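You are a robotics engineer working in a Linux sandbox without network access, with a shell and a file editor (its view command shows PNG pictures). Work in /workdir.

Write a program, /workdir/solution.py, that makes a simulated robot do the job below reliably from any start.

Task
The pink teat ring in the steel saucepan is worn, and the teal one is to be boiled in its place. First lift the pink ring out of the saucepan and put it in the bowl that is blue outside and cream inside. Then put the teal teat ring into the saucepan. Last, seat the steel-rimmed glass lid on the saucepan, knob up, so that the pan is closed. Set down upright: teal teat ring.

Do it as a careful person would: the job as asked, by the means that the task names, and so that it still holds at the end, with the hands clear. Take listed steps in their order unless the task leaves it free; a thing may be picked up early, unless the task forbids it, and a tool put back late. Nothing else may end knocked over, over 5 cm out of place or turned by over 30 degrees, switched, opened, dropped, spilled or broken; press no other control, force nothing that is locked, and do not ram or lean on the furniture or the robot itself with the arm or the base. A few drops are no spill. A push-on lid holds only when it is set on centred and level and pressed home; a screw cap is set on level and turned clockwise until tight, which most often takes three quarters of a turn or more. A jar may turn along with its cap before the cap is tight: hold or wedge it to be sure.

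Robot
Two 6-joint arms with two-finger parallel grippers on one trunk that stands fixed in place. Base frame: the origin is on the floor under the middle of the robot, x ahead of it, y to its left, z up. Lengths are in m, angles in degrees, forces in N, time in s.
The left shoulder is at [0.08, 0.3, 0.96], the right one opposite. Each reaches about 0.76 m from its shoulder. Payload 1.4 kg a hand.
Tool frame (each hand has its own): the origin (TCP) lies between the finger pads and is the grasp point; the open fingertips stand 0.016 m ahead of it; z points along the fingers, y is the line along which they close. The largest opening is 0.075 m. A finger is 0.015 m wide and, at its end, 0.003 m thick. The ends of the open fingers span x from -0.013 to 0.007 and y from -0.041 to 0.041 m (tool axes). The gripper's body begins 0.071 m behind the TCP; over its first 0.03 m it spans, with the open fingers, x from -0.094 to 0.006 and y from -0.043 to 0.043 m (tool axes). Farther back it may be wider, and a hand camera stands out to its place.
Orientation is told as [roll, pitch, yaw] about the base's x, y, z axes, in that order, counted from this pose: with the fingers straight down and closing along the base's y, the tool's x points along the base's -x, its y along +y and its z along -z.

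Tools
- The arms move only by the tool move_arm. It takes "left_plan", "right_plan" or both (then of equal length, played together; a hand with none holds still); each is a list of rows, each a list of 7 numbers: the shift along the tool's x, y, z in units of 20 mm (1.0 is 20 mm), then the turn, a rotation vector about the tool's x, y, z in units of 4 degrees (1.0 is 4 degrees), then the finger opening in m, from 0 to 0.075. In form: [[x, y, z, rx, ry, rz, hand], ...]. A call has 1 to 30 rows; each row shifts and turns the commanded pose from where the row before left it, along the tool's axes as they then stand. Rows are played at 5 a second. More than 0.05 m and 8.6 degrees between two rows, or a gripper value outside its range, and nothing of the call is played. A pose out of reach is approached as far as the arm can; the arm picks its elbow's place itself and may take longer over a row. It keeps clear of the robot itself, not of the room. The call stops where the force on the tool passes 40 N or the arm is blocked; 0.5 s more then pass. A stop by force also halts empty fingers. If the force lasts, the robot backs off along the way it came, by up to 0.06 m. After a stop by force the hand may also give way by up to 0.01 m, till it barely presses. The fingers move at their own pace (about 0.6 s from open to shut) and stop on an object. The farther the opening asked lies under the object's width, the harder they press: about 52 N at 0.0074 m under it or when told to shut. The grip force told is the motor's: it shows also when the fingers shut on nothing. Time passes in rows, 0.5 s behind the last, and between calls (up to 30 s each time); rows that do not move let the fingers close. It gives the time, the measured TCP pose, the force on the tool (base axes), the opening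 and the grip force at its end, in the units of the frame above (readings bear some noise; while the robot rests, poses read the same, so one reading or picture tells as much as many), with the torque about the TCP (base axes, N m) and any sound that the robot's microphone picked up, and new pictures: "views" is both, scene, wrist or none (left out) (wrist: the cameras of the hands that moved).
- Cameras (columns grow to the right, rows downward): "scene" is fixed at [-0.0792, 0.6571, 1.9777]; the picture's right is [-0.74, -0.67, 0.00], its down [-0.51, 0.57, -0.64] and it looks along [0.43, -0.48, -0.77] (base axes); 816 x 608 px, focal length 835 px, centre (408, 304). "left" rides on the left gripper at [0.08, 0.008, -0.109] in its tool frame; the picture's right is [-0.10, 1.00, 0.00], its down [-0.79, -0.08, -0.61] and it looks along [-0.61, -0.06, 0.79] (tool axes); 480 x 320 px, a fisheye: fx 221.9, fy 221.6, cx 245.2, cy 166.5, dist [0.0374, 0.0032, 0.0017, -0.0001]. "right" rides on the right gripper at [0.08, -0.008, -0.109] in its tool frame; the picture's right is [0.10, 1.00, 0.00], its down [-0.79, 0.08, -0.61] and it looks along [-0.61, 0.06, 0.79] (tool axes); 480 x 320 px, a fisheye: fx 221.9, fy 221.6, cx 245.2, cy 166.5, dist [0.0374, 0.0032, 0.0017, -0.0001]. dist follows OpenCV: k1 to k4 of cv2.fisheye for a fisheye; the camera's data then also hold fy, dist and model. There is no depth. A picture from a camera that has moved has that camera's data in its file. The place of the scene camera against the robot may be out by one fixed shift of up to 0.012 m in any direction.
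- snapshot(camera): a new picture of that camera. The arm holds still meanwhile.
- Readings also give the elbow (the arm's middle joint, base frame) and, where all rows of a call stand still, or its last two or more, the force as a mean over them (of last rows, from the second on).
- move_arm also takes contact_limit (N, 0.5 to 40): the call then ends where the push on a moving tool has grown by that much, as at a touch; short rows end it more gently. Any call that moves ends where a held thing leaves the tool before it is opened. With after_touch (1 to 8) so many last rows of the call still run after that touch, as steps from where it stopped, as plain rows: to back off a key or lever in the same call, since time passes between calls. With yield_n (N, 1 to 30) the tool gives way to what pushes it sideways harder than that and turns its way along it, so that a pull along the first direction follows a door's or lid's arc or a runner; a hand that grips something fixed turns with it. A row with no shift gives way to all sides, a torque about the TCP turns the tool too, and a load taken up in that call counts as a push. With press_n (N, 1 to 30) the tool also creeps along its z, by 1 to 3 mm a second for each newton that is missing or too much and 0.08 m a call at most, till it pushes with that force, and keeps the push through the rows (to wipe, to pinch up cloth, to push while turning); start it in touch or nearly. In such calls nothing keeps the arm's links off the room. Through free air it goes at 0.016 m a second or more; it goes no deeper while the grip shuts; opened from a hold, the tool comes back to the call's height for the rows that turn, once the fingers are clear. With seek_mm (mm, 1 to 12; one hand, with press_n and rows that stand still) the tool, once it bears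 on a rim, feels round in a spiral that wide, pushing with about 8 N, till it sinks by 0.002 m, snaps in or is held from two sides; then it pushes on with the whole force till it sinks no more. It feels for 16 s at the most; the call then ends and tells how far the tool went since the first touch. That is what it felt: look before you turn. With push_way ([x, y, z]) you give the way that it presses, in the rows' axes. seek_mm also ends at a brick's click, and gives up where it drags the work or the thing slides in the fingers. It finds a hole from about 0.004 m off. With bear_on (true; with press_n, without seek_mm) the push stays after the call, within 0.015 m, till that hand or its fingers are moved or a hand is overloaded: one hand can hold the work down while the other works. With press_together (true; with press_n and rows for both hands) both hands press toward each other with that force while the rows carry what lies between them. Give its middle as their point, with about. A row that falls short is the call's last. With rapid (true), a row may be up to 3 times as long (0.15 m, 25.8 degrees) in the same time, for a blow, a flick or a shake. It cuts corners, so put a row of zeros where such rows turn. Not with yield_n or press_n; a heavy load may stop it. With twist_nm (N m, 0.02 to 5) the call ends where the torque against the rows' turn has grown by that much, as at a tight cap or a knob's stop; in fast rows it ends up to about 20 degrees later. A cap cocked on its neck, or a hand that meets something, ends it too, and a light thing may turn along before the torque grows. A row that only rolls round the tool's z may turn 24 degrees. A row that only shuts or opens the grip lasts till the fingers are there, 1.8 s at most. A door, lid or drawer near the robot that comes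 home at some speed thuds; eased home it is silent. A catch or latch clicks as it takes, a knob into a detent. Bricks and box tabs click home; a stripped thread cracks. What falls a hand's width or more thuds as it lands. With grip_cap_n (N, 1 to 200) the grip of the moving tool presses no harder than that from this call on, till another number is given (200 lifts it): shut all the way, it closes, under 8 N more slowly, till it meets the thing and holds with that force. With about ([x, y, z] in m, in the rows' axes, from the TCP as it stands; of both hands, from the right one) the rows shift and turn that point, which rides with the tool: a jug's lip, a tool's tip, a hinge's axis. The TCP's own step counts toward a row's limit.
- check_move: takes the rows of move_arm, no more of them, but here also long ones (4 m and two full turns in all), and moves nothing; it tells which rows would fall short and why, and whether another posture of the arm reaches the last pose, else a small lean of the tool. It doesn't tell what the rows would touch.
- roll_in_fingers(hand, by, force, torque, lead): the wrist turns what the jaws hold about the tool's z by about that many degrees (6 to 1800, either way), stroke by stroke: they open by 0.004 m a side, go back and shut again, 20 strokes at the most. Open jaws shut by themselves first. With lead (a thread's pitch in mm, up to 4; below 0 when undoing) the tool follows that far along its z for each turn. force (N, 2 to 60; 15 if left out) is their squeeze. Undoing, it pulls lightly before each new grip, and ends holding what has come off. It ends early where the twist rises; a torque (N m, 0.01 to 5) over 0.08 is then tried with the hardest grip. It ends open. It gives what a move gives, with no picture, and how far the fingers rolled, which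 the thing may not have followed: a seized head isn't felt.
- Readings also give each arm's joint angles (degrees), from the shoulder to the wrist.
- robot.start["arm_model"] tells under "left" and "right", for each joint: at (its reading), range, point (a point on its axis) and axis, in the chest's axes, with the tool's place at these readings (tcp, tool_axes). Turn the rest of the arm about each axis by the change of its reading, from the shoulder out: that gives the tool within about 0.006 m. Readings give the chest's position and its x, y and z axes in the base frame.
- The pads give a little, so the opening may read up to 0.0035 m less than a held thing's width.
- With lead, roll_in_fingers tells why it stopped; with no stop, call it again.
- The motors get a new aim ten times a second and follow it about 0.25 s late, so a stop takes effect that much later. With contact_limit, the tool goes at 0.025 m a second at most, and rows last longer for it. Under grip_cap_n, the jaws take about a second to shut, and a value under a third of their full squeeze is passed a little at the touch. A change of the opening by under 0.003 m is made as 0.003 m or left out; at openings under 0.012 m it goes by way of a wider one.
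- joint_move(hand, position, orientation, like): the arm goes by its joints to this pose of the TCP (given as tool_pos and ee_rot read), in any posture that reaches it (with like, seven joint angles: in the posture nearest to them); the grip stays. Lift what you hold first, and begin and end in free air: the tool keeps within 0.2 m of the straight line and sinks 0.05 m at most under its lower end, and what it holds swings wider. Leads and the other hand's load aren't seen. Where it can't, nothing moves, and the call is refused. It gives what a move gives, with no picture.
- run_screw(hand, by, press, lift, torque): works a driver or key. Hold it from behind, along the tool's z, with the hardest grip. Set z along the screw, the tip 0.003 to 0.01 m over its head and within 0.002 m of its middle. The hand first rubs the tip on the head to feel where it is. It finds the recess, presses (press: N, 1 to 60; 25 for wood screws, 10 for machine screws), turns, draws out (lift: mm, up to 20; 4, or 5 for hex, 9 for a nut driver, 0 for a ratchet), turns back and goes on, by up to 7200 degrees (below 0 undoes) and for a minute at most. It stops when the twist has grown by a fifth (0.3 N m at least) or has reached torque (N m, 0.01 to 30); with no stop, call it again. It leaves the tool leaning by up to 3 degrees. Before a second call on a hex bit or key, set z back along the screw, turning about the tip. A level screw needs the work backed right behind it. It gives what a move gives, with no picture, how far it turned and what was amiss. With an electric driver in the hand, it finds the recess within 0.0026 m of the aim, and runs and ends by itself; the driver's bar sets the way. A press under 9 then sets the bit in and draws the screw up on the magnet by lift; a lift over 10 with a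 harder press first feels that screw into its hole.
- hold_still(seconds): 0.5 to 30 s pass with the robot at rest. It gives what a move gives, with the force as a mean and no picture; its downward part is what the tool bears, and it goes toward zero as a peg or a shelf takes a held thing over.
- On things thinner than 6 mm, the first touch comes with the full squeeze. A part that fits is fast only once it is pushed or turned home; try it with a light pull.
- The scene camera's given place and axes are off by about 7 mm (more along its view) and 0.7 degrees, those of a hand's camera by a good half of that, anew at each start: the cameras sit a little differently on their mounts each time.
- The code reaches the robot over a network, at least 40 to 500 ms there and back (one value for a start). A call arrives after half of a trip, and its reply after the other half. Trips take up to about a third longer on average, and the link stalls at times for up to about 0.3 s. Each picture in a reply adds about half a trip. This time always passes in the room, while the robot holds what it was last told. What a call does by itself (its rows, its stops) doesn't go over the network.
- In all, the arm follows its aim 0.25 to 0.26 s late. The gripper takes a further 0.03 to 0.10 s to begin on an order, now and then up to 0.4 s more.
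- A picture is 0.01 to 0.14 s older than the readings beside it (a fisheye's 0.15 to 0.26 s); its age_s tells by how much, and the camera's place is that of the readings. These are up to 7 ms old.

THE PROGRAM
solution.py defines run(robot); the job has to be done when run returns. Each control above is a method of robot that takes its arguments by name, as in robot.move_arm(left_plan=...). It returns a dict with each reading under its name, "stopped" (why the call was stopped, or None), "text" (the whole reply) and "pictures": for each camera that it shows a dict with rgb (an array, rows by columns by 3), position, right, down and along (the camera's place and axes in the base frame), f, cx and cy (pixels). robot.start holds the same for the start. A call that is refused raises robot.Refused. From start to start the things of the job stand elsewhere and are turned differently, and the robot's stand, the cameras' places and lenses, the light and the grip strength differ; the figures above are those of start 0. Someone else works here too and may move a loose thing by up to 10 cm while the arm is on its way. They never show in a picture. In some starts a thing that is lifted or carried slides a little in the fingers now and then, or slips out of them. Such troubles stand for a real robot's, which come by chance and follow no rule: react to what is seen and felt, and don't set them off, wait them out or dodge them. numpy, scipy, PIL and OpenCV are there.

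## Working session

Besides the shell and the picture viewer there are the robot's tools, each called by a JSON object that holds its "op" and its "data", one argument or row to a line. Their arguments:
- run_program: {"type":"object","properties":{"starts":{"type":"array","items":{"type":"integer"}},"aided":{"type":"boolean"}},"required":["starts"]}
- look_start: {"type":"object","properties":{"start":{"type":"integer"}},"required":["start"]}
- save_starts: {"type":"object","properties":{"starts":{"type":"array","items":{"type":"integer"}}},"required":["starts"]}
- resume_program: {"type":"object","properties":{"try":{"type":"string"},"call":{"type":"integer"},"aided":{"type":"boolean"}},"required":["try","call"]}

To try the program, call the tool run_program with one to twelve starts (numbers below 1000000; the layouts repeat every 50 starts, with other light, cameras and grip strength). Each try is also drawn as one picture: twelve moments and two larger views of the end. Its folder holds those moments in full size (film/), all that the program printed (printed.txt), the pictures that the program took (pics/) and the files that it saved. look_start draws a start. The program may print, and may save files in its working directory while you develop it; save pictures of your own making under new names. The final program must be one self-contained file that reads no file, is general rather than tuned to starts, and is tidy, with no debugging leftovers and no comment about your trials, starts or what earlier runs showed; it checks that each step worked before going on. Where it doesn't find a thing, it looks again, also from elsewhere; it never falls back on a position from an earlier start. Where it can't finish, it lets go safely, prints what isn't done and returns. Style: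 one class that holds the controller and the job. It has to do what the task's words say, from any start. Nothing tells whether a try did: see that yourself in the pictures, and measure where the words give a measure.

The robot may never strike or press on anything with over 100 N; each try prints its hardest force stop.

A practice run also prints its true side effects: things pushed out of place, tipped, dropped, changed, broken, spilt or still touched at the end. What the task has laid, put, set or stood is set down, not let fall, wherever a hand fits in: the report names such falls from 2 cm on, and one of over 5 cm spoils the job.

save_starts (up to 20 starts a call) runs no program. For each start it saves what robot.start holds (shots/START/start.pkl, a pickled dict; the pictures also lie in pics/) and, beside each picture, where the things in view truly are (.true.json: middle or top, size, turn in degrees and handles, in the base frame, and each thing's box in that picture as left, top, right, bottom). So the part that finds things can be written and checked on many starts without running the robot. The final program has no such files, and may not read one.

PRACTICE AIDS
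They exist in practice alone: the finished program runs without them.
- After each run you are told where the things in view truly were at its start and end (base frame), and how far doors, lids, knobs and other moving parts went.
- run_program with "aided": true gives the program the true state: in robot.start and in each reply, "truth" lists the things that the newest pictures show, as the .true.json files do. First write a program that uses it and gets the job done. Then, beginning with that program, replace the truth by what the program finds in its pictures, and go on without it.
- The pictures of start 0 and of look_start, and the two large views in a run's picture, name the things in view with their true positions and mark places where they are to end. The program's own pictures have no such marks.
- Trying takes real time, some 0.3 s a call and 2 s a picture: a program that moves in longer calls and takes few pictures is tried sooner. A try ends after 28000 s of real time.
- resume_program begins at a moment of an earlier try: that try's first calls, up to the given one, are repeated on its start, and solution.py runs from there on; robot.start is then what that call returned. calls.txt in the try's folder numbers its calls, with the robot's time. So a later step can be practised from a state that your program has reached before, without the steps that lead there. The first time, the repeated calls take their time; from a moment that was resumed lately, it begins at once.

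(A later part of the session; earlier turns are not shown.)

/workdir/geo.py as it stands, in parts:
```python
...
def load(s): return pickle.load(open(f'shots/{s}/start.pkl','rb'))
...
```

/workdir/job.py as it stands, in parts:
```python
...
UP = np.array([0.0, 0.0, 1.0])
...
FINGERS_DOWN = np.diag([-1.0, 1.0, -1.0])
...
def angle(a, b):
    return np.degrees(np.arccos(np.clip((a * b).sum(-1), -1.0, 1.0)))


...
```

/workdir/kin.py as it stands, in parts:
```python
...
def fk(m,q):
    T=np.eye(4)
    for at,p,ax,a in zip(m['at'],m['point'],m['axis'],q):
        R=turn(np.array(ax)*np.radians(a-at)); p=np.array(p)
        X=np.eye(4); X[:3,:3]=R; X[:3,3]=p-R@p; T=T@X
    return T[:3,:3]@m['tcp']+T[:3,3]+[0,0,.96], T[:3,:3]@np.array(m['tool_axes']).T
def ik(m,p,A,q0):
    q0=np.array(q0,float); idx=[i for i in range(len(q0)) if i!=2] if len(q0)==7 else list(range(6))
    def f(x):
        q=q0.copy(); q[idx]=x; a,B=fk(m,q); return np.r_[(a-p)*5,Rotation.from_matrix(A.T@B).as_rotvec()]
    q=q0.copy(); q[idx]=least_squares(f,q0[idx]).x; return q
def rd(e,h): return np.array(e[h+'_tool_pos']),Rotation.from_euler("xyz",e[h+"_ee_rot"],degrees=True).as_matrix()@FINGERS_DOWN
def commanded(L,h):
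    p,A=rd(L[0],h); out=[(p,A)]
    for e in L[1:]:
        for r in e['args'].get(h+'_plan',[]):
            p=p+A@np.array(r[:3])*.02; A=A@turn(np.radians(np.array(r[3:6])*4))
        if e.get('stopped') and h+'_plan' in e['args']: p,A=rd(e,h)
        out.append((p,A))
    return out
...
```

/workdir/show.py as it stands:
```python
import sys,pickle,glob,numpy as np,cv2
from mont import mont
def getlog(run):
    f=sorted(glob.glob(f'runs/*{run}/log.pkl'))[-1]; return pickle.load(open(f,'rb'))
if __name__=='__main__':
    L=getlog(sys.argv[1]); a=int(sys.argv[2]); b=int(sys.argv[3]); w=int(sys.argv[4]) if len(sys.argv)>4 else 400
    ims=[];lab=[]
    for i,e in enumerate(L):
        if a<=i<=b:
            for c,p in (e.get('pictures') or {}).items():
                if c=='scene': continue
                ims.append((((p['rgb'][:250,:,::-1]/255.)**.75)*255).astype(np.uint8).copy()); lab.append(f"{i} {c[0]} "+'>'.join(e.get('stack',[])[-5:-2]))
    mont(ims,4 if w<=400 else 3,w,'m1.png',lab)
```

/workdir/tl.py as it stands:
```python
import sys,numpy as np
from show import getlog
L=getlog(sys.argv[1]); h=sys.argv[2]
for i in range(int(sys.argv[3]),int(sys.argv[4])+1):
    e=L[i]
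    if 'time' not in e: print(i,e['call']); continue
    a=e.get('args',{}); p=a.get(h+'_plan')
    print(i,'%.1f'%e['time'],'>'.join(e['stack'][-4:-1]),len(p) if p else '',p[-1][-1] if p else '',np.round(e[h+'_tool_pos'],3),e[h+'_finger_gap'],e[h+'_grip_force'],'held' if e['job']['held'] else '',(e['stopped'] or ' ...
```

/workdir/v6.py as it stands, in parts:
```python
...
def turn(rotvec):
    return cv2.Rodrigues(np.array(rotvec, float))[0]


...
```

```bash
cd /workdir && cat > kin2.py <<'E'
import sys,numpy as np,copy
from kin import *
def calib(L,h):
    m=L[0]['arm_model'][h]; E=[e for e in L if h+'_joint angles' in e][::4]
    def mk(x):
        n=copy.deepcopy(m); n['point']=np.array(m['point'])+x[:21].reshape(7,3); n['tcp']=np.array(m['tcp'])+x[21:24]
        n['at']=np.array(m['at'])+x[24:31]*100; n['tool_axes']=(turn(x[31:34])@np.array(m['tool_axes']).T).T; return n
    def f(x):
        n=mk(x); r=[]
        for e in E:
            p,A=fk(n,e[h+'_joint angles']); q,B=rd(e,h); r+=[*(p-q),*(Rotation.from_matrix(A.T@B).as_rotvec()*.1)]
        return np.r_[r,x*.01]
    s=least_squares(f,np.zeros(34),max_nfev=10); print('rms mm',np.sqrt((s.fun**2).mean())*1000, 'before',np.sqrt((f(np.zeros(34))**2).mean())*1000); return mk(s.x)
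if __name__=='__main__':
    L=getlog(sys.argv[1]); h=sys.argv[2]; m=calib(L,h); C=commanded(L,h); np.set_printoptions(suppress=True,linewidth=200,precision=2)
    pq=None
    for i in range(int(sys.argv[3]),int(sys.argv[4])):
        e=L[i]
        if e['stack'][-2]=='look' or 'time' not in e: continue
        q=np.array(e[h+'_joint angles']); qc=ik(m,*C[i],q); k=[0,1,3,4,5,6]
        if pq is not None: print(i,e['stack'][-3][:5],'q',q[[1,3,4]],'dq',(q-p0)[[1,3,4]],'dcmd',np.round(qc-pq,1)[[1,3,4]],'lag',np.round(q-qc,1)[k],'off',np.round((rd(e,h)[0]-C[i][0])*1000).astype(int),e[h+'_force'])
        pq=qc; p0=q
E
python kin2.py 019_start320 left 99 160
```

```text
rms mm 0.1558877484348255 before 0.17760401709441315
100 trave q [32.  51.9 66.8] dq [ 35.7 -43.   -2.4] dcmd [ 35.9 -42.6  -3.5] lag [-0.1  0.4 -1.6  0.9  0.5  0.4] off [1 2 5] [-8.6, 1.9, -4.3]
103 trave q [40.5 45.7 52.2] dq [  8.5  -6.2 -14.6] dcmd [  8.5  -5.8 -15.1] lag [-0.2  0.4 -2.   1.4  0.5  0.2] off [0 2 6] [-3.5, 1.4, -0.3]
104 appro q [41.6 58.2 37.5] dq [  1.1  12.5 -14.7] dcmd [  1.4  12.8 -14.4] lag [-0.1  0.  -2.3  1.1  0.2  0.1] off [ 4  1 12] [0.3, 0.0, 1.3]
106 appro q [47.6 57.3 33.4] dq [ 6.  -0.9 -4.1] dcmd [ 6.4 -2.2 -4.3] lag [ 0.2 -0.4 -1.   1.3  0.4  0.1] off [ 0 -1  8] [-10.1, 1.6, -1.5]
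108 appro q [56.  46.3 35.3] dq [  8.4 -11.    1.9] dcmd [  8.  -10.2   2.2] lag [ 0.1  0.  -1.8  1.   0.5  0.1] off [ 3  0 10] [-10.5, 1.1, -0.1]
110 appro q [60.  43.5 35. ] dq [ 4.  -2.8 -0.3] dcmd [ 3.9 -2.9 -1. ] lag [ 0.   0.2 -1.7  1.6  0.5  0. ] off [0 1 6] [-11.6, 1.4, -1.7]
112 appro q [61.8 38.7 36.9] dq [ 1.8 -4.8  1.9] dcmd [ 1.5 -3.9  2.4] lag [ 0.1  0.5 -2.6  1.1  0.4 -0. ] off [ 5  0 10] [-3.4, 0.4, 0.7]
114 appro q [60.7 43.9 34.1] dq [-1.1  5.2 -2.8] dcmd [-1.6  4.1 -2.5] lag [-0.   1.  -1.5  0.7  0.4 -0.1] off [ 2  1 -3] [-2.6, 0.4, -1.8]
116 lift q [43.4 41.4 54.2] dq [-17.3  -2.5  20.1] dcmd [-18.1  -1.9  20. ] lag [ 0.   1.8 -2.1  0.8  0.4 -0. ] off [ 4  1 -6] [-7.6, 0.7, -5.4]
117 trans q [43.3 41.3 54.2] dq [-0.1 -0.1  0. ] dcmd [ 0. -0.  0.] lag [ 0.1  1.7 -2.2  0.8  0.5 -0. ] off [ 4  0 -4] [0.4, -0.2, -0.9]
118 trave q [35.5 49.7 64.2] dq [-7.8  8.4 10. ] dcmd [-6.8  6.9 11.3] lag [-0.1  0.7 -0.7 -0.5  0.  -0.2] off [ 5  0 -1] [-5.8, 2.0, -4.8]
121 trave q [40.7 43.4 54.1] dq [  5.2  -6.3 -10.1] dcmd [  5.3  -4.1 -12.6] lag [ 0.2  0.6 -2.9  2.   0.3  0.5] off [ 0 -2  8] [-8.6, 1.9, -2.8]
122 appro q [41.8 58.  37.7] dq [  1.1  14.6 -16.4] dcmd [  1.8  14.1 -15.8] lag [ 0.1 -0.1 -2.4  1.4  0.2  0.4] off [ 3 -2 14] [5.4, -2.6, 3.1]
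124 appro q [49.1 54.7 34.6] dq [ 7.3 -3.3 -3.1] dcmd [ 7.1 -3.5 -3.6] lag [ 0.1  0.1 -2.2  1.9  0.3  0.5] off [ 1 -1  9] [-11.3, 1.5, -1.6]
126 appro q [55.6 47.1 35.9] dq [ 6.5 -7.6  1.3] dcmd [ 6.8 -8.3  1.5] lag [ 0.1 -0.2 -1.5  1.8  0.3  0.5] off [-1  0  8] [-13.5, 2.8, -1.9]
128 appro q [62.3 37.2 38.2] dq [ 6.7 -9.9  2.3] dcmd [ 5.8 -7.4  1.6] lag [ 0.1  0.7 -4.   2.4  0.3  0.5] off [ 4 -1 13] [-4.0, 0.5, 0.8]
130 appro q [60.9 44.4 34.1] dq [-1.4  7.2 -4.1] dcmd [-2.1  5.7 -3.6] lag [ 0.2  1.4 -2.4  1.9  0.4  0.4] off [ 0 -1 -4] [-3.3, -0.6, -1.6]
132 appro q [65.3 30.4 42.9] dq [  4.4 -14.    8.8] dcmd [  3.3 -10.6   7.4] lag [ 0.1  2.5 -5.8  3.3  0.3  0.4] off [ 3 -1  4] [2.1, -0.6, 0.8]
134 lift q [46.8 35.4 56.7] dq [-18.5   5.   13.8] dcmd [-18.5   2.9  15.6] lag [-0.   2.5 -3.7  1.6  0.3  0.4] off [ 5 -1 -4] [10.2, -2.8, 3.5]
135 trans q [46.8 35.5 56.7] dq [0.  0.1 0. ] dcmd [ 0. -0.  0.] lag [-0.   2.5 -3.6  1.6  0.3  0.4] off [ 5 -1 -5] [3.3, -0.4, -0.4]
136 trave q [34.9 51.7 63.2] dq [-11.9  16.2   6.5] dcmd [-10.1  12.7   8.7] lag [-0.3  0.7 -0.1 -0.7 -0.2 -0.3] off [ 4  1 -4] [9.3, -1.4, 3.9]
139 trave q [40.6 42.9 54.2] dq [ 5.7 -8.8 -9. ] dcmd [  6.3  -7.6 -11.1] lag [-0.2  0.1 -1.3  1.4  0.2  0.1] off [-2  2  4] [-10.7, 1.5, -5.4]
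140 appro q [41.7 57.4 37.5] dq [  1.1  14.5 -16.7] dcmd [  1.8  14.8 -16.1] lag [-0.1 -0.5 -1.7  0.8  0.3  0.2] off [ 3  1 14] [0.8, -0.2, 1.5]
142 appro q [47.7 57.3 31.9] dq [ 6.  -0.1 -5.6] dcmd [ 5.8 -0.1 -5.8] lag [ 0.2 -0.4 -1.7  0.9  0.4  0.3] off [ 3 -2 13] [-5.0, 0.2, 0.4]
144 appro q [53.7 52.3 32. ] dq [ 6.  -5.   0.1] dcmd [ 5.9 -6.   0.1] lag [ 0.1 -0.3 -0.7  1.   0.5  0.2] off [-1  0  5] [-13.3, 1.4, -0.4]
146 appro q [60.6 40.5 35.5] dq [  6.9 -11.8   3.5] dcmd [  6.6 -10.    3.4] lag [ 0.1  0.  -2.6  1.1  0.4  0.1] off [ 5  0 14] [-7.1, 1.8, -0.4]
148 appro q [59.2 48.8 30.9] dq [-1.4  8.3 -4.6] dcmd [-2.2  6.4 -4.3] lag [ 0.   0.8 -0.7  0.8  0.3  0.1] off [-1  1 -6] [2.4, -0.9, -2.1]
150 appro q [66.  28.9 42.9] dq [  6.8 -19.9  12. ] dcmd [  5.8 -16.   10.2] lag [-0.2  1.8 -4.6  2.6  0.2 -0. ] off [3 2 5] [-6.1, 2.0, 0.4]
152 lift q [47.2 33.4 57.4] dq [-18.8   4.5  14.5] dcmd [-18.7   2.   16.7] lag [-0.1  1.7 -2.1  0.4  0.3 -0.1] off [ 5  0 -4] [4.1, -0.4, 0.1]
153 trans q [47.2 33.4 57.4] dq [0. 0. 0.] dcmd [0. 0. 0.] lag [-0.1  1.7 -2.1  0.4  0.3 -0.1] off [ 5  0 -4] [3.3, -1.1, 0.2]
154 trave q [43.9 39.1 70.7] dq [-3.3  5.7 13.3] dcmd [-3.4  6.7 12.9] lag [-0.2  1.8 -3.2  0.8  0.1  0.1] off [7 1 0] [10.8, -1.0, 4.7]
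157 trave q [41.6 43.9 53.5] dq [ -2.3   4.8 -17.2] dcmd [ -2.2   4.8 -18.1] lag [-0.1  1.8 -3.2  1.7  0.1  0.3] off [3 0 0] [10.1, -2.2, 4.4]
158 appro q [41.  58.  37.8] dq [ -0.6  14.1 -15.7] dcmd [  1.1  13.3 -15.2] lag [ 0.2  0.1 -2.4  1.1  0.4  0.4] off [ 3 -2 12] [-0.3, -0.3, 3.9]
```

```bash
cd /workdir && ls runs | cut -c1-3 | uniq -c | tr '\n' ' '; python - <<'E'
import glob,pickle,numpy as np
for d in sorted(glob.glob('runs/0*')):
    try: L=pickle.load(open(d+'/log.pkl','rb'))
    except Exception: continue
    carried=[];ev=[]
    for i,e in enumerate(L):
        j=e.get('job') or {}
        h=j.get('held')
        if h and isinstance(h,tuple) and (not carried or carried[-1]!=h[0]): carried.append(h[0])
        if e.get('stopped') and 'left the tool' in e['stopped']:
            hand='left' if 'left_plan' in e['args'] else 'right'
            ev.append((i,h and h[0],'F' if 'forced' in e['stopped'] else '', '>'.join(e['stack'][-3:-1]),e[hand+'_finger_gap'],L[min(i+2,len(L)-1)].get(hand+'_finger_gap')))
    if ev: print(d[5:],carried,ev)
E
```

```text
      1 004       4 005      12 006       1 007       2 008       1 009       6 010       1 011       1 012       6 013       4 014       6 015      12 016       8 017       8 018      12 019 016_start209 ['pink', 'teal'] [(69, 'teal', '', 'go_and_face>move', 0.0, 0.0)]
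016_start213 ['pink', 'teal', 'lid'] [(102, 'lid', '', 'lift>move', 0.0, 0.075)]
016_start216 ['pink', 'teal', 'lid'] [(67, None, '', 'pick>set_grip', 0.0107, 0.0104)]
017_start221 ['pink'] [(29, None, '', 'pick>set_grip', 0.0099, 0.0095)]
018_start209 ['pink', 'teal', 'lid'] [(66, None, '', 'pick>set_grip', 0.0094, 0.0094)]
018_start213 ['pink', 'teal', 'lid'] [(70, None, '', 'pick>set_grip', 0.0118, 0.0118), (103, 'lid', '', 'lift>move', 0.0, 0.075)]
018_start320 ['pink', 'teal', 'lid'] [(29, 'pink', 'F', 'lift>move', 0.0, 0.045), (47, 'pink', '', 'lift>move', 0.0103, 0.0452)]
018_start321 ['pink', 'teal', 'lid'] [(31, 'pink', 'F', 'travel>move', 0.0009, 0.0009)]
018_start322 ['pink', 'teal', 'lid'] [(31, 'pink', 'F', 'travel>move', 0.0, 0.0)]
018_start323 ['pink', 'teal'] [(66, 'teal', 'F', 'lift>move', 0.0, 0.0445)]
018_start324 ['pink', 'teal'] [(68, 'teal', 'F', 'travel>move', 0.0, 0.0)]
018_start326 ['pink', 'teal', 'lid'] [(98, 'lid', '', 'lift>move', 0.0106, 0.0746), (114, 'lid', '', 'lift>move', 0.0116, 0.0749), (132, 'lid', 'F', 'travel>move', 0.0, 0.0)]
019_start209 ['pink', 'teal', 'lid'] [(29, None, '', 'grasp>set_grip', 0.0097, 0.0094)]
019_start320 ['pink', 'teal', 'lid'] [(37, 'pink', '', 'lower>move', 0.0002, 0.0002), (57, 'pink', '', 'lift>move', 0.0295, 0.0)]
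019_start326 ['pink', 'teal', 'lid'] [(80, None, '', 'grasp>set_grip', 0.0109, 0.0109)]
019_start330 ['pink', 'teal', 'lid'] [(32, 'pink', '', 'lift>move', 0.0, 0.0451)]
019_start333 ['pink', 'teal', 'lid'] [(33, None, '', 'grasp>set_grip', 0.0094, 0.0094)]
019_start335 ['pink', 'teal', 'lid'] [(31, 'pink', '', 'lift>move', 0.009, 0.009), (34, 'pink', '', 'lower>move', 0.0, 0.0)]
```

```bash
cd /workdir && for r in 019_start330 019_start335 019_start333 018_start326 018_start213 016_start209; do echo == $r; grep -n -B6 -A2 "STOPPED" runs/$r/out.txt | cut -c1-140 | head -32; done; python tl.py 019_start330 right 28 34;  python tl.py 019_start335 right 27 36; python tl.py 018_start326 left 94 100; python tl.py 018_start326 left 110 116
```

```text
== 019_start330
8-pink 0.07 True s1.15 [-0.2  0.7 -0.2] [0. 0. 1.] err [-2.3  0.4  2.6]
9-pink 0.042 True s1.15 [ 0.9 -1.2  0.1] [0. 0. 1.] err [-3.7 -1.5  6.8]
10-pink 0.018 True s1.13 [ 0.2 -0.9  0.1] [0. 0. 1.] err [-0.3  2.2 -0. ]
11-pink 0.0 False s0.00 [ 0.7 -0.4  0.3] [0. 0. 1.] err [-0.1  0.3  0.5]
12-NOTE pink final [-0.1 -1.   0.3]
13-  held not seen
14:STOPPED 32 stopped in row 7 (right hand): the held thing left the tool; the commanded pose is now the measured one
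15-NOTE lost pink
16-locate pink 0.0 True s1.13 [-11.1  -1.   -0.6] [0. 0. 1.]
== 019_start335
8-pink 0.07 True s1.13 [0.6 0.8 0.6] [0. 0. 1.] err [-2.6  0.1  3.7]
9-pink 0.042 True s1.16 [ 0.9 -0.9 -0.4] [0. 0. 1.] err [-1.9 -0.6  6.5]
10-pink 0.018 True s1.15 [-0.1 -0.5  0.3] [0. 0. 1.] err [-0.5  1.   1.1]
11-pink 0.0 False s0.00 [0.1 0.3 0.4] [0. 0. 1.] err [-0.2  0.1 -0.1]
12-NOTE pink final [-0.6 -0.1 -0.3]
13-  held not seen
14:STOPPED 31 stopped in row 5 (right hand): the held thing left the tool; the commanded pose is now the measured one
15-  held [ 5.8  0.2 18.5] [-22.2  -0.7 -52.5] s0.92 0.009
16-pink release 0.0 22.0 0.0 cost 0.0 reach 0.1008 room 0.0387 off 1.1
17-pink release 0.0 22.0 0.0 cost 0.0 reach 0.1008 room 0.0387 off 1.1
18:STOPPED 34 stopped in row 10 (right hand): the held thing left the tool; the commanded pose is now the measured one
19-NOTE lost pink
20-locate pink 0.0 True s1.13 [ -5.4 -42.2  -1.3] [0. 0. 1.]
== 019_start333
7-pink plan 0.0 28.0 0.0 cost 2.8 reach 0.0201 room 0.0244
8-pink 0.07 True s1.00 [ 1.4 -2.6  0.2] [0. 0. 1.] err [-0.6 -2.3  1.8]
9-pink 0.042 False s0.00 [-0.4  0.5 -0.5] [0. 0. 1.] err [-2.3 -1.6  8.4]
10-pink 0.018 False s0.00 [0.3 0.6 0.4] [0. 0. 1.] err [0.4 0.3 1. ]
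11-pink 0.0 False s0.00 [0. 0. 0.] [0. 0. 1.] err [ 0.7 -0.8 -1.4]
12-NOTE pink final [-0.6  1.  -1.3]
13:STOPPED 33 stopped in row 3 (right hand): the held thing left the tool; the commanded pose is now the measured one
14-  held not seen
15-  held [ 7.5 -0.3  3.3] [-28.8   0.1 -49.2] s0.96 0.0094
== 018_start326
58-check lid [-89.5 253.6 -88.9] 0.0
59-lid plan 0.0 42.0 0.0 cost 4.2 reach 0.1935 room 0.0540
60-lid 0.07 True s0.80 [ 1.5  0.2 -2.4] [0. 0. 1.] err [-0.3 -0.4  4.4]
61-lid 0.042 True s0.69 [0.2 0.4 0.2] [0. 0. 1.] err [1.4 1.  0.4]
62-lid 0.018 True s0.55 [ 0.5 -1.4  0.1] [0. 0. 1.] err [-1.1  0.4 -0.5]
63-NOTE lid final [-1.8 -1.7 -0.8]
64:STOPPED 98 stopped in row 8 (left hand): the held thing left the tool; the commanded pose is now the measured one
65-NOTE lost lid
66-locate lid 0.0 True s0.87 [-11.6  -4.8   6.9] [0. 0. 1.]
--
68-check lid [-134.1  262.5  -88.1] 0.0
69-lid plan 0.0 42.0 0.0 cost 4.2 reach 0.2120 room 0.0540
70-lid 0.07 True s0.76 [ 1.4  0.1 -3. ] [0. 0. 1.] err [0.3 0.9 2.2]
71-lid 0.042 True s0.70 [ 0.4 -0.   0.3] [0. 0. 1.] err [ 0.2 -0.1 -0.6]
72-lid 0.018 True s0.61 [ 0.4 -0.4  0.2] [0. 0. 1.] err [-0.  -0.1  0.6]
73-NOTE lid final [0.4 0.7 0.3]
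74:STOPPED 114 stopped in row 6 (left hand): the held thing left the tool; the commanded pose is now the measured one
75-NOTE lost lid
76-locate lid 0.0 True s0.85 [-10.6  -5.    7.6] [0. 0. 1.]
--
81-lid 0.042 True s0.74 [0.1 0.1 0.5] [0. 0. 1.] err [ 0.7  0.2 -0.5]
82-lid 0.018 True s0.61 [ 0.3 -0.8 -0.2] [0. 0. 1.] err [ 1.1 -0.1 -0.7]
83-NOTE lid final [-0.4 -0.4  0.6]
84-  held [0.6 0.2 5.5] [-38.1   0.2 -42.4] s0.61 0.0403
85-lid release 0.0 42.0 0.0 cost 0.0 reach 0.0210 room 0.0606 off 0.2
86-NOTE forced drop ['lid', 'go_and_face', 0.5] [0.3663, 0.1433, 1.0391]
87:STOPPED 132 forced: the held thing left the tool
88-NOTE lost lid
89-locate pan 0.0 True s1.10 [-3.8  1.6 -4.6] [0. 0. 1.]
== 018_start213
36-check teal [223.8 191.6  -5. ] 0.0
37-teal plan -20.0 66.0 30.0 cost 29.4 reach 0.0154 room 0.0172
38-teal 0.07 True s1.16 [ 9.8  0.3 -8.6] [0. 0. 1.] err [3.2 1.4 8.4]
39-teal 0.042 True s1.10 [2.  1.1 1.4] [0. 0. 1.] err [-0.6  1.5 -5.2]
40-teal 0.018 True s1.04 [0.3 2.  1. ] [0. 0. 1.] err [4.3 0.1 7.1]
41-NOTE teal final [-6.   4.8 -0.9]
42:STOPPED 70 stopped in row 1 (left hand): the held thing left the tool; the commanded pose is now the measured one
43-  held [-2.2 -0.5 13. ] [-54.8   2.2 -15.4] s0.93 0.0118
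44-teal release 0.0 46.0 0.0 cost 12.8 reach 0.0679 room 0.0172 off 28.4
--
63-check lid [-10.2 314.4 -86.7] 0.0
64-lid plan 0.0 46.0 0.0 cost 4.6 reach 0.1308 room 0.0531
65-lid 0.07 True s0.81 [ 4.3 -0.6 -3.7] [0. 0. 1.] err [-0.6  0.1  7.4]
66-lid 0.042 True s0.62 [-1.7  0.5 -0.2] [0. 0. 1.] err [0.1 0.8 0.5]
67-lid 0.018 True s0.61 [1.4 0.3 1.1] [0. 0. 1.] err [-2.8  0.3 -3. ]
68-NOTE lid final [-3.  -0.1 -1.1]
69:STOPPED 103 stopped in row 7 (left hand): the held thing left the tool; the commanded pose is now the measured one
70-NOTE lost lid
71-locate lid 0.0 True s0.84 [  9.9  -0.9 -15.4] [0. 0. 1.]
== 016_start209
37-teal 0.07 True s0.92 [ 4.2 -1.3 -3.8] err [ 2.9 -1.6  1. ]
38-teal 0.042 True s0.90 [0.7 0.3 0.6] err [-3.9  0.8 -6.8]
39-teal 0.018 True s0.84 [ 0.4 -0.9  0.5] err [ 5.6 -0.4  9.6]
40-NOTE teal final [-6.3 -0.6  0.7]
41-  held [14.  -1.4 -1. ] [4.5 0.2] s0.95 0.0212
42-teal release 0.0 42.0 0.0 cost 7.7 reach 0.1079 room 0.0151 off 18.9
43:STOPPED 69 stopped in row 7 (left hand): the held thing left the tool; the commanded pose is now the measured one
44-locate pan 0.0 True s1.00 [ 3.9 -3.5 -6.4]
45-locate pan 0.0 True s1.00 [-3.9  2.8  6.8]
28 41.6 pick>approach>move 2 0.045 [ 0.5   -0.017  0.911] 0.0449 0.1   
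29 42.5 approach>see>look 1 0.045 [ 0.5   -0.017  0.911] 0.0449 0.0   
30 46.3 pick>grasp>set_grip 3 0.0 [ 0.502 -0.017  0.912] 0.0124 11.9   
31 47.2 pick>grasp>look 1 0.0 [ 0.502 -0.017  0.912] 0.0124 12.3   
32 50.0 pick>lift>move 10 0.0 [ 0.467 -0.04   0.997] 0.0 29.0 held stopped in row 7 (right hand): 
33 51.3 pick>lift>move 3 0.0 [ 0.467 -0.04   0.997] 0.0 29.8 held  
34 53.0 clear_pan>transfer>set_grip 3 0.045 [ 0.468 -0.04   0.997] 0.0451 0.2   
27 37.0 pick>approach>move 2 0.045 [ 0.5   -0.016  0.91 ] 0.0451 0.1   
28 37.7 approach>see>look 1 0.045 [ 0.501 -0.016  0.91 ] 0.0451 0.0   
29 41.8 pick>grasp>set_grip 3 0.0 [ 0.503 -0.015  0.911] 0.0134 15.9   
30 42.6 pick>grasp>look 1 0.0 [ 0.503 -0.015  0.911] 0.0134 15.9   
31 45.0 pick>lift>move 10 0.0 [ 0.484 -0.028  0.947] 0.009 15.5 held stopped in row 5 (right hand): 
32 46.2 pick>lift>move 3 0.0 [ 0.484 -0.028  0.947] 0.009 15.2 held  
33 47.0 transfer>pick>look 1 0.0 [ 0.484 -0.028  0.947] 0.009 15.5 held  
34 49.9 put>lower>move 16 0.0 [ 0.434 -0.202  1.012] 0.0 9.0 held stopped in row 10 (right hand) 
35 51.1 put>lower>move 3 0.0 [ 0.434 -0.201  1.012] 0.0 9.4 held  
36 52.1 put>lift>move 2 0.0 [ 0.419 -0.205  1.029] 0.0 8.6   
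94 155.3 pick>approach>move 2 0.075 [0.399 0.244 0.913] 0.0749 0.0   
95 156.3 approach>see>look 1 0.075 [0.399 0.244 0.913] 0.0749 0.1   
96 157.9 pick>approach>move 2 0.075 [0.413 0.242 0.894] 0.0749 0.1   
97 160.5 transfer>pick>set_grip 3 0.0 [0.413 0.241 0.893] 0.0403 35.0   
98 162.9 pick>lift>move 10 0.0 [0.362 0.251 1.   ] 0.0106 0.1 held stopped in row 8 (left hand):  
99 164.7 close_pan>transfer>set_grip 3 0.075 [0.362 0.251 1.   ] 0.0746 0.0   
100 166.4 rest>travel>move 5 0.075 [0.259 0.329 1.048] 0.0746 0.0   
110 179.2 pick>approach>move 2 0.075 [0.356 0.252 0.915] 0.0746 0.0   
111 180.1 approach>see>look 1 0.075 [0.356 0.252 0.915] 0.0746 0.0   
112 181.8 pick>approach>move 2 0.075 [0.369 0.249 0.897] 0.0746 0.1   
113 184.4 transfer>pick>set_grip 3 0.0 [0.369 0.25  0.895] 0.0403 35.1   
114 186.5 pick>lift>move 10 0.0 [0.334 0.256 0.964] 0.0116 0.3 held stopped in row 6 (left hand):  
115 188.2 close_pan>transfer>set_grip 3 0.075 [0.334 0.256 0.964] 0.0749 0.0   
116 190.0 rest>travel>move 5 0.075 [0.258 0.329 1.049] 0.0749 0.1   
```

```bash
cd /workdir && cat > t_h.py <<'E'
import glob,sys,pickle,numpy as np
from job import *
nm=sys.argv[1]; h='right' if nm=='pink' else 'left'
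for d in sum([sorted(glob.glob(f'runs/{n}_*')) for n in sys.argv[2:]],[]):
    L=pickle.load(open(d+'/log.pkl','rb'))
    for i,e in enumerate(L):
        if i and e['stack'][-2]=='set_grip' and e['args'].get(h+'_plan',[[1]])[-1][-1]==0 and any((x['job']['held'] or [0])[0]==nm for x in L[i+1:i+3]):
            k=next(k for k in range(i+1,len(L)) if 'lift' in L[k]['stack'])
            k2=k+1
            while 'lift' in L[k2]['stack']: k2+=1
            def rel(e):
                p=np.array(e[h+'_tool_pos']); A=Rotation.from_euler("xyz",e[h+"_ee_rot"],degrees=True).as_matrix()@FINGERS_DOWN
                T=[t for t in e.get('truth') or [] if t['name']==('teat ring' if nm!='lid' else 'saucepan lid')]
                if not T: return None
                t=min(T,key=lambda t:np.linalg.norm(t['centre']-p)); return np.round((t['centre']-p)@A*1000).astype(int),t['tilt']
            H=L[k2+1]['job']['held']
            print(d[5:],i,'gap',e[h+'_finger_gap'],e[h+'_grip_force'],'->',L[k2][h+'_finger_gap'],L[k2][h+'_grip_force'],'ring in tool',rel(L[i-1]),rel(e),rel(L[k2]),'seen',H and np.round((H[1]+H[2]*.045)*1000).astype(int),'STOP' if L[k]['stopped'] else '')
E
python t_h.py pink 016 017 018 019
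```

```text
016_start202 29 gap 0.0101 11.8 -> 0.0101 11.9 ring in tool (array([14,  2, 22]), 0) (array([17, -1, 19]), 0) (array([16, -1, 19]), 2) seen [7 0 0] 
016_start203 29 gap 0.0108 16.2 -> 0.0108 15.6 ring in tool (array([13, -1, 28]), 0) (array([16, -4, 27]), 0) (array([16, -2, 28]), 2) seen [3 0 9] 
016_start205 29 gap 0.0101 13.1 -> 0.0101 12.7 ring in tool (array([18, -3, 21]), 0) (array([21,  2, 18]), 0) (array([21,  2, 19]), 1) seen [4 0 5] 
016_start207 29 gap 0.0104 13.3 -> 0.0104 12.3 ring in tool (array([ 6,  5, 20]), 0) (array([11,  4, 20]), 0) (array([11,  3, 20]), 2) seen [4 0 7] 
016_start208 29 gap 0.0089 27.6 -> 0.0089 27.1 ring in tool (array([14, -4, 27]), 0) (array([21, -3, 25]), 1) (array([21, -3, 25]), 2) seen [ 9 -1  3] 
016_start209 29 gap 0.0097 25.2 -> 0.0097 25.9 ring in tool (array([13,  4, 24]), 0) (array([17,  4, 20]), 1) (array([16,  5, 20]), 2) seen [6 0 4] 
016_start211 29 gap 0.0095 28.7 -> 0.0095 28.3 ring in tool (array([ 8,  7, 24]), 0) (array([14,  7, 23]), 1) (array([13,  6, 23]), 2) seen [7 0 5] 
016_start212 31 gap 0.0136 9.0 -> 0.0112 19.4 ring in tool (array([17, -7, 28]), 0) (array([19, -5, 28]), 0) (array([20, -5, 29]), 1) seen [5 0 7] 
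016_start213 33 gap 0.0087 32.0 -> 0.0084 30.2 ring in tool (array([20, -6, 25]), 0) (array([25, -5, 25]), 0) (array([26, -4, 24]), 4) seen [9 0 8] 
016_start216 29 gap 0.0125 15.1 -> 0.0125 14.9 ring in tool (array([ 7,  8, 23]), 0) (array([11,  9, 21]), 0) (array([11,  8, 22]), 2) seen [ 5 -1  5] 
016_start218 29 gap 0.0099 11.4 -> 0.0099 11.0 ring in tool (array([28, -6, 22]), 0) (array([27, -1, 20]), 0) (array([27, -1, 20]), 1) seen [ 5 -1  4] 
016_start25 31 gap 0.008 30.6 -> 0.008 30.4 ring in tool (array([ 9,  1, 24]), 0) (array([16,  1, 23]), 0) (array([15,  0, 23]), 2) seen [10  0  3] 
017_start202 28 gap 0.0098 10.3 -> 0.0098 10.6 ring in tool (array([14,  1, 23]), 0) (array([16, -2, 23]), 0) (array([16,  0, 23]), 1) seen [7 0 5] 
017_start207 28 gap 0.01 10.7 -> 0.0101 10.1 ring in tool (array([ 9,  6, 19]), 0) (array([12,  3, 18]), 0) (array([12,  4, 18]), 2) seen [5 0 6] 
017_start209 28 gap 0.0097 27.1 -> 0.0097 27.2 ring in tool (array([12,  4, 23]), 0) (array([18,  4, 20]), 0) (array([17,  4, 20]), 2) seen [6 0 4] 
017_start213 32 gap 0.0102 10.8 -> 0.0102 11.0 ring in tool (array([20, -6, 26]), 0) (array([23, -5, 22]), 0) (array([22, -4, 22]), 2) seen [5 0 5] 
017_start220 28 gap 0.0096 25.1 -> 0.0096 24.7 ring in tool (array([13,  0, 25]), 0) (array([18, -1, 25]), 0) (array([17,  0, 25]), 2) seen [7 0 6] 
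017_start221 29 gap 0.0099 20.2 -> 0.0095 18.4 ring in tool (array([11,  4, 21]), 0) (array([17,  3, 21]), 0) (array([18,  2, 21]), 4) seen [6 0 8] 
017_start222 28 gap 0.01 10.3 -> 0.01 10.1 ring in tool (array([10,  7, 21]), 0) (array([14,  6, 21]), 0) (array([13,  7, 21]), 1) seen [6 0 6] 
017_start223 28 gap 0.0098 25.4 -> 0.0098 26.0 ring in tool (array([11,  4, 23]), 0) (array([14,  4, 22]), 0) (array([14,  5, 21]), 2) seen [6 0 6] 
018_start209 28 gap 0.0101 10.4 -> 0.0101 10.1 ring in tool (array([15,  4, 21]), 0) (array([18,  4, 20]), 1) (array([17,  5, 20]), 2) seen [6 0 4] 
018_start213 32 gap 0.0099 10.6 -> 0.0099 11.0 ring in tool (array([18, -3, 25]), 0) (array([23, -3, 24]), 1) (array([22, -1, 25]), 2) seen [5 0 8] 
018_start320 28 gap 0.0108 20.6 -> 0.045 0.1 ring in tool (array([ 6,  0, 22]), 0) (array([ 9, -1, 27]), 0) (array([46,  1, 97]), 0) seen None STOP
018_start320 46 gap 0.0175 10.1 -> 0.0452 0.2 ring in tool (array([10, -5, 23]), 0) (array([12, -1, 23]), 0) (array([12, -2, 53]), 0) seen None STOP
018_start320 73 gap 0.0163 13.0 -> 0.0108 11.3 ring in tool (array([11,  0, 25]), 0) (array([10, -2, 24]), 0) (array([ 1,  0, 28]), 11) seen [-1  0  7] 
018_start321 28 gap 0.0103 11.0 -> 0.0103 11.1 ring in tool (array([14,  5, 21]), 0) (array([17,  2, 17]), 1) (array([16,  2, 17]), 2) seen [5 0 4] 
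018_start321 63 gap 0.0454 13.9 -> 0.0452 13.8 ring in tool (array([ 9, -3, 14]), 117) (array([10, -1, 11]), 117) (array([ 7, -1, 15]), 130) seen [24  0 31] 
018_start322 28 gap 0.0091 33.6 -> 0.0089 31.0 ring in tool (array([10,  6, 22]), 0) (array([14,  5, 18]), 0) (array([15,  7, 19]), 1) seen [8 0 3] 
018_start322 85 gap 0.0396 15.6 -> 0.0396 15.6 ring in tool (array([-3,  3,  5]), 114) (array([-3,  3,  5]), 114) (array([-3,  5,  7]), 112) seen [18 -1 10] 
018_start323 28 gap 0.0099 11.3 -> 0.0099 11.9 ring in tool (array([11,  5, 22]), 0) (array([15,  3, 21]), 0) (array([14,  3, 22]), 2) seen [6 0 5] 
018_start324 28 gap 0.0099 10.7 -> 0.0099 11.0 ring in tool (array([19,  0, 25]), 0) (array([20,  0, 24]), 0) (array([20,  1, 24]), 1) seen [5 0 8] 
018_start326 28 gap 0.0092 31.0 -> 0.0092 30.3 ring in tool (array([15, -4, 27]), 0) (array([22, -4, 27]), 0) (array([21, -3, 27]), 2) seen [7 0 6] 
019_start209 29 gap 0.0097 25.7 -> 0.0094 25.3 ring in tool (array([15,  4, 22]), 0) (array([19,  4, 16]), 0) (array([17,  4, 15]), 1) seen [7 0 0] 
019_start213 33 gap 0.0093 31.0 -> 0.0093 31.3 ring in tool (array([22, -6, 24]), 0) (array([24, -5, 23]), 1) (array([23, -4, 24]), 2) seen [7 0 6] 
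019_start320 31 gap 0.0103 10.3 -> 0.0101 10.7 ring in tool (array([17,  0, 25]), 0) (array([18, -2, 26]), 0) (array([17,  0, 25]), 2) seen [6 0 7] 
019_start320 55 gap 0.045 14.5 -> 0.0 2.8 ring in tool (array([19, -3, -6]), 72) (array([18, -5, -7]), 72) (array([  4,  -6, 159]), 96) seen None STOP
019_start320 75 gap 0.0445 14.1 -> 0.0439 10.5 ring in tool (array([-8,  0, 12]), 96) (array([-10,  -2,  10]), 96) (array([-9, -4,  9]), 95) seen [-27  -4  19] 
019_start326 29 gap 0.0089 30.6 -> 0.0089 30.1 ring in tool (array([14, -6, 25]), 0) (array([22, -4, 25]), 0) (array([22, -2, 25]), 0) seen [8 0 4] 
019_start327 29 gap 0.0097 9.7 -> 0.01 9.7 ring in tool (array([13,  7, 21]), 0) (array([18,  7, 18]), 0) (array([17,  8, 18]), 2) seen [7 0 4] 
019_start328 29 gap 0.0097 25.2 -> 0.0097 25.0 ring in tool (array([ 28, -12,  28]), 0) (array([ 32, -13,  28]), 0) (array([ 32, -12,  29]), 2) seen [6 0 7] 
019_start329 29 gap 0.0103 13.0 -> 0.0101 12.2 ring in tool (array([15, -3, 26]), 0) (array([19, -5, 26]), 0) (array([19, -5, 27]), 1) seen [5 0 7] 
019_start330 30 gap 0.0124 11.9 -> 0.0451 0.2 ring in tool (array([15, -2, 27]), 0) (array([17, -1, 26]), 0) (array([ 35,   0, 112]), 0) seen None STOP
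019_start330 65 gap 0.0122 11.6 -> 0.0092 25.5 ring in tool (array([14, -1, 26]), 0) (array([18, -1, 25]), 0) (array([19,  0, 25]), 1) seen [7 0 6] 
019_start331 29 gap 0.0111 14.3 -> 0.0111 14.0 ring in tool (array([13,  5, 21]), 0) (array([17,  5, 22]), 0) (array([17,  3, 22]), 1) seen [4 0 7] 
019_start332 29 gap 0.0098 10.4 -> 0.0098 10.3 ring in tool (array([12,  5, 20]), 0) (array([15,  7, 17]), 0) (array([15,  7, 17]), 2) seen [6 0 3] 
019_start333 33 gap 0.0094 18.0 -> 0.0094 17.6 ring in tool (array([13,  0, 23]), 0) (array([20, -1, 22]), 0) (array([19, -1, 21]), 1) seen [7 0 3] 
019_start335 29 gap 0.0134 15.9 -> 0.009 15.5 ring in tool (array([15, -1, 25]), 0) (array([18, -1, 24]), 0) (array([19, -1, 37]), 1) seen [ 6  0 19] STOP
019_start335 54 gap 0.0118 8.6 -> 0.0106 18.9 ring in tool (array([18, -1, 25]), 0) (array([18, -2, 25]), 0) (array([18,  0, 26]), 1) seen [6 0 6] 
```

```bash
cd /workdir && cat > t_i.py <<'E'
import glob,sys,pickle,numpy as np
from job import *
nm=sys.argv[1]; h='right' if nm=='pink' else 'left'
for d in sum([sorted(glob.glob(f'runs/{n}_*')) for n in sys.argv[2:]],[]):
    L=pickle.load(open(d+'/log.pkl','rb'))
    for i,e in enumerate(L):
        if i and e['stack'][-2]=='set_grip' and e['args'].get(h+'_plan',[[1]])[-1][-1]==0 and any((x['job']['held'] or [0])[0]==nm for x in L[i+1:i+3]):
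            k=next(k for k in range(i+1,len(L)) if 'lift' in L[k]['stack'])
            k2=k+1
            while 'lift' in L[k2]['stack']: k2+=1
            def tr(e):
                p=np.array(e[h+'_tool_pos']); T=[t for t in e.get('truth') or [] if t['name']=='teat ring']
                return np.array(min(T,key=lambda t:np.linalg.norm(t['centre']-p))['centre'])
            def sn(H): return H and np.round((H[1]+H[2]*.045)*1000).astype(int)
            a=L[i-1]; A=Rotation.from_euler("xyz",e[h+"_ee_rot"],degrees=True).as_matrix()@FINGERS_DOWN
            j=e['job']; B=A@j['lean'][h]; err=B.T@(j['place'][nm]+j['axis'][nm]*.045-a[h+'_tool_pos'])
            print(d[5:],'tilt %d'%angle(A[:,2],-UP),'before',np.round(err*1000).astype(int),'gap',e[h+'_finger_gap'],e[h+'_grip_force'],'hand',np.round((np.array(e[h+'_tool_pos'])-a[h+'_tool_pos'])*1000).astype(int),'ring',np.round((tr(e)-tr(a))*1000).astype(int),'F',np.round(a[h+'_force']).astype(int),np.round(e[h+'_force']).astype(int),'seen',sn(L[k2+1]['job']['held']),L[k2][h+'_finger_gap'],'STOP' if L[k]['stopped'] else '')
E
python t_i.py pink 019; python t_i.py teal 017 018 019
```

```text
019_start209 tilt 33 before [3 0 6] gap 0.0097 25.7 hand [ 5  3 -3] ring [ 0 -1  0] F [-7 -5 -2] [0 1 1] seen [7 0 0] 0.0094 
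019_start213 tilt 38 before [5 0 7] gap 0.0093 31.0 hand [1 1 0] ring [-1  1  0] F [-6 -5 -1] [-3 -2  0] seen [7 0 6] 0.0093 
019_start320 tilt 25 before [5 1 6] gap 0.0103 10.3 hand [0 0 1] ring [ 1 -1  0] F [-6 -4 -2] [-4 -2  0] seen [6 0 7] 0.0101 
019_start320 tilt 16 before [ 32 -10   3] gap 0.045 14.5 hand [ 0  0 -1] ring [ 0 -2  0] F [-1  1  2] [0 0 1] seen None 0.0 STOP
019_start320 tilt 20 before [-27   0  22] gap 0.0445 14.1 hand [-1  0 -3] ring [ 0 -2  0] F [-1  1  1] [-1  0  1] seen [-27  -4  19] 0.0439 
019_start326 tilt 27 before [-1 -1  3] gap 0.0089 30.6 hand [5 4 4] ring [-2  2  0] F [-6 -2 -1] [-1  0  0] seen [8 0 4] 0.0089 
019_start327 tilt 29 before [2 0 6] gap 0.0097 9.7 hand [4 2 0] ring [-1 -1  0] F [-6 -5 -1] [-4 -4  0] seen [7 0 4] 0.01 
019_start328 tilt 32 before [3 1 6] gap 0.0097 25.2 hand [2 2 2] ring [ 1 -1  0] F [-2 -2  0] [-1 -1  2] seen [6 0 7] 0.0097 
019_start329 tilt 31 before [2 2 6] gap 0.0103 13.0 hand [3 3 2] ring [ 1 -1  0] F [-4 -3 -1] [1 1 1] seen [5 0 7] 0.0101 
019_start330 tilt 26 before [ 2 -1  6] gap 0.0124 11.9 hand [2 0 1] ring [0 0 0] F [-7 -3 -1] [-4 -2  0] seen None 0.0451 STOP
019_start330 tilt 23 before [0 0 6] gap 0.0122 11.6 hand [5 1 1] ring [ 2 -2  0] F [-5 -2 -1] [3 1 3] seen [7 0 6] 0.0092 
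019_start331 tilt 35 before [-1  1  7] gap 0.0111 14.3 hand [3 2 3] ring [1 0 0] F [-7 -3 -1] [-7 -4  0] seen [4 0 7] 0.0111 
019_start332 tilt 30 before [ 3 -1  6] gap 0.0098 10.4 hand [ 4  0 -1] ring [0 0 0] F [-7 -3 -2] [-5 -3  0] seen [6 0 3] 0.0098 
019_start333 tilt 31 before [1 1 5] gap 0.0094 18.0 hand [5 4 3] ring [1 0 0] F [-6 -4 -1] [0 1 0] seen [7 0 3] 0.0094 
019_start335 tilt 26 before [1 0 6] gap 0.0134 15.9 hand [3 1 0] ring [0 0 0] F [-5 -3 -1] [-4 -3  0] seen [ 6  0 19] 0.009 STOP
019_start335 tilt 24 before [6 1 5] gap 0.0118 8.6 hand [0 0 0] ring [ 0 -1  0] F [-6 -3 -1] [-5 -3  0] seen [6 0 6] 0.0106 
018_start209 tilt 56 before [ 3 -2  9] gap 0.0094 24.7 hand [10  0 12] ring [5 0 5] F [-10   1   1] [1 1 0] seen [ 5  0 18] 0.0094 
018_start213 tilt 68 before [-4  5  6] gap 0.0118 9.8 hand [ 7 -8 12] ring [ 5 -3  9] F [3 1 1] [0 0 0] seen [-2 -1 13] 0.0118 
018_start320 tilt 42 before [-2 -1  7] gap 0.0103 12.4 hand [ 5 -2  2] ring [-1  0  0] F [-8  3  0] [0 0 1] seen [3 0 4] 0.0103 
018_start321 tilt 58 before [-4  0  8] gap 0.011 16.6 hand [ 3 -1  5] ring [ 0 -1  0] F [-12   0  -1] [1 0 0] seen [ 1  0 11] 0.0104 
018_start322 tilt 57 before [1 0 6] gap 0.0108 13.7 hand [0 0 0] ring [0 0 0] F [-12   2  -2] [-6  1  0] seen [0 0 9] 0.0108 
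018_start323 tilt 49 before [-3 -1  7] gap 0.0104 13.5 hand [ 3 -1  4] ring [0 0 0] F [-12   1  -1] [-3  0  1] seen None 0.0445 STOP
018_start324 tilt 64 before [2 0 6] gap 0.0188 13.9 hand [-1  0 -5] ring [-1 -1  0] F [-18   3   0] [-6  2  0] seen [-5  3  6] 0.0188 
018_start326 tilt 38 before [2 0 9] gap 0.0102 10.3 hand [ 3 -1  0] ring [1 0 0] F [ 3 -1  2] [ 2 -1  2] seen [4 0 8] 0.0102 
019_start209 tilt 55 before [0 1 5] gap 0.0112 11.3 hand [1 0 0] ring [ 0 -2  0] F [2 0 1] [2 0 1] seen [-1 -1  9] 0.0112 
019_start213 tilt 65 before [7 1 2] gap 0.0127 12.7 hand [3 1 2] ring [2 2 0] F [6 0 2] [-10   1   1] seen [ 6  0 17] 0.0099 
019_start320 tilt 42 before [2 0 6] gap 0.0104 13.6 hand [ 0 -1  1] ring [1 0 0] F [ 0  0 -2] [ 3 -1  0] seen [2 0 7] 0.0104 
019_start326 tilt 48 before [-2 -1  3] gap 0.0109 11.1 hand [ 3 -1  2] ring [0 1 0] F [-1 -1  1] [ 1 -1  0] seen [0 0 4] 0.0109 
019_start327 tilt 46 before [-1  0  2] gap 0.0203 11.4 hand [ 1  0 -2] ring [-1  0  0] F [-2 -1  0] [ 3 -1  0] seen [-4  0  4] 0.0203 
019_start328 tilt 54 before [-2 -2  6] gap 0.0108 13.3 hand [4 0 2] ring [1 1 0] F [-9  1  0] [3 0 1] seen [0 0 8] 0.0108 
019_start329 tilt 50 before [-3  1  8] gap 0.0106 13.2 hand [5 0 2] ring [-1 -1  0] F [-9  0 -1] [-4  1  0] seen [2 0 5] 0.0106 
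019_start330 tilt 61 before [3 0 6] gap 0.0097 9.4 hand [4 0 3] ring [1 1 1] F [-6  2  0] [-3  1  1] seen [6 0 6] 0.0097 
019_start331 tilt 36 before [1 0 5] gap 0.0089 31.4 hand [ 4 -1  2] ring [-2  0  0] F [-6  0 -1] [-1  0  2] seen [7 0 5] 0.0089 
019_start332 tilt 69 before [5 1 1] gap 0.0104 21.3 hand [ 2 -3  7] ring [3 2 6] F [-9  3  1] [-6  2  1] seen [ 5 -1  6] 0.0098 
019_start333 tilt 57 before [-1 -1  6] gap 0.0104 8.8 hand [ 2 -1  4] ring [0 0 0] F [-8  1  0] [-2  0  0] seen [3 0 8] 0.0104 
019_start335 tilt 53 before [-3 -1  7] gap 0.0109 16.3 hand [3 0 2] ring [-1  0  0] F [-9  1  0] [-2  1  1] seen [6 0 9] 0.009 
```

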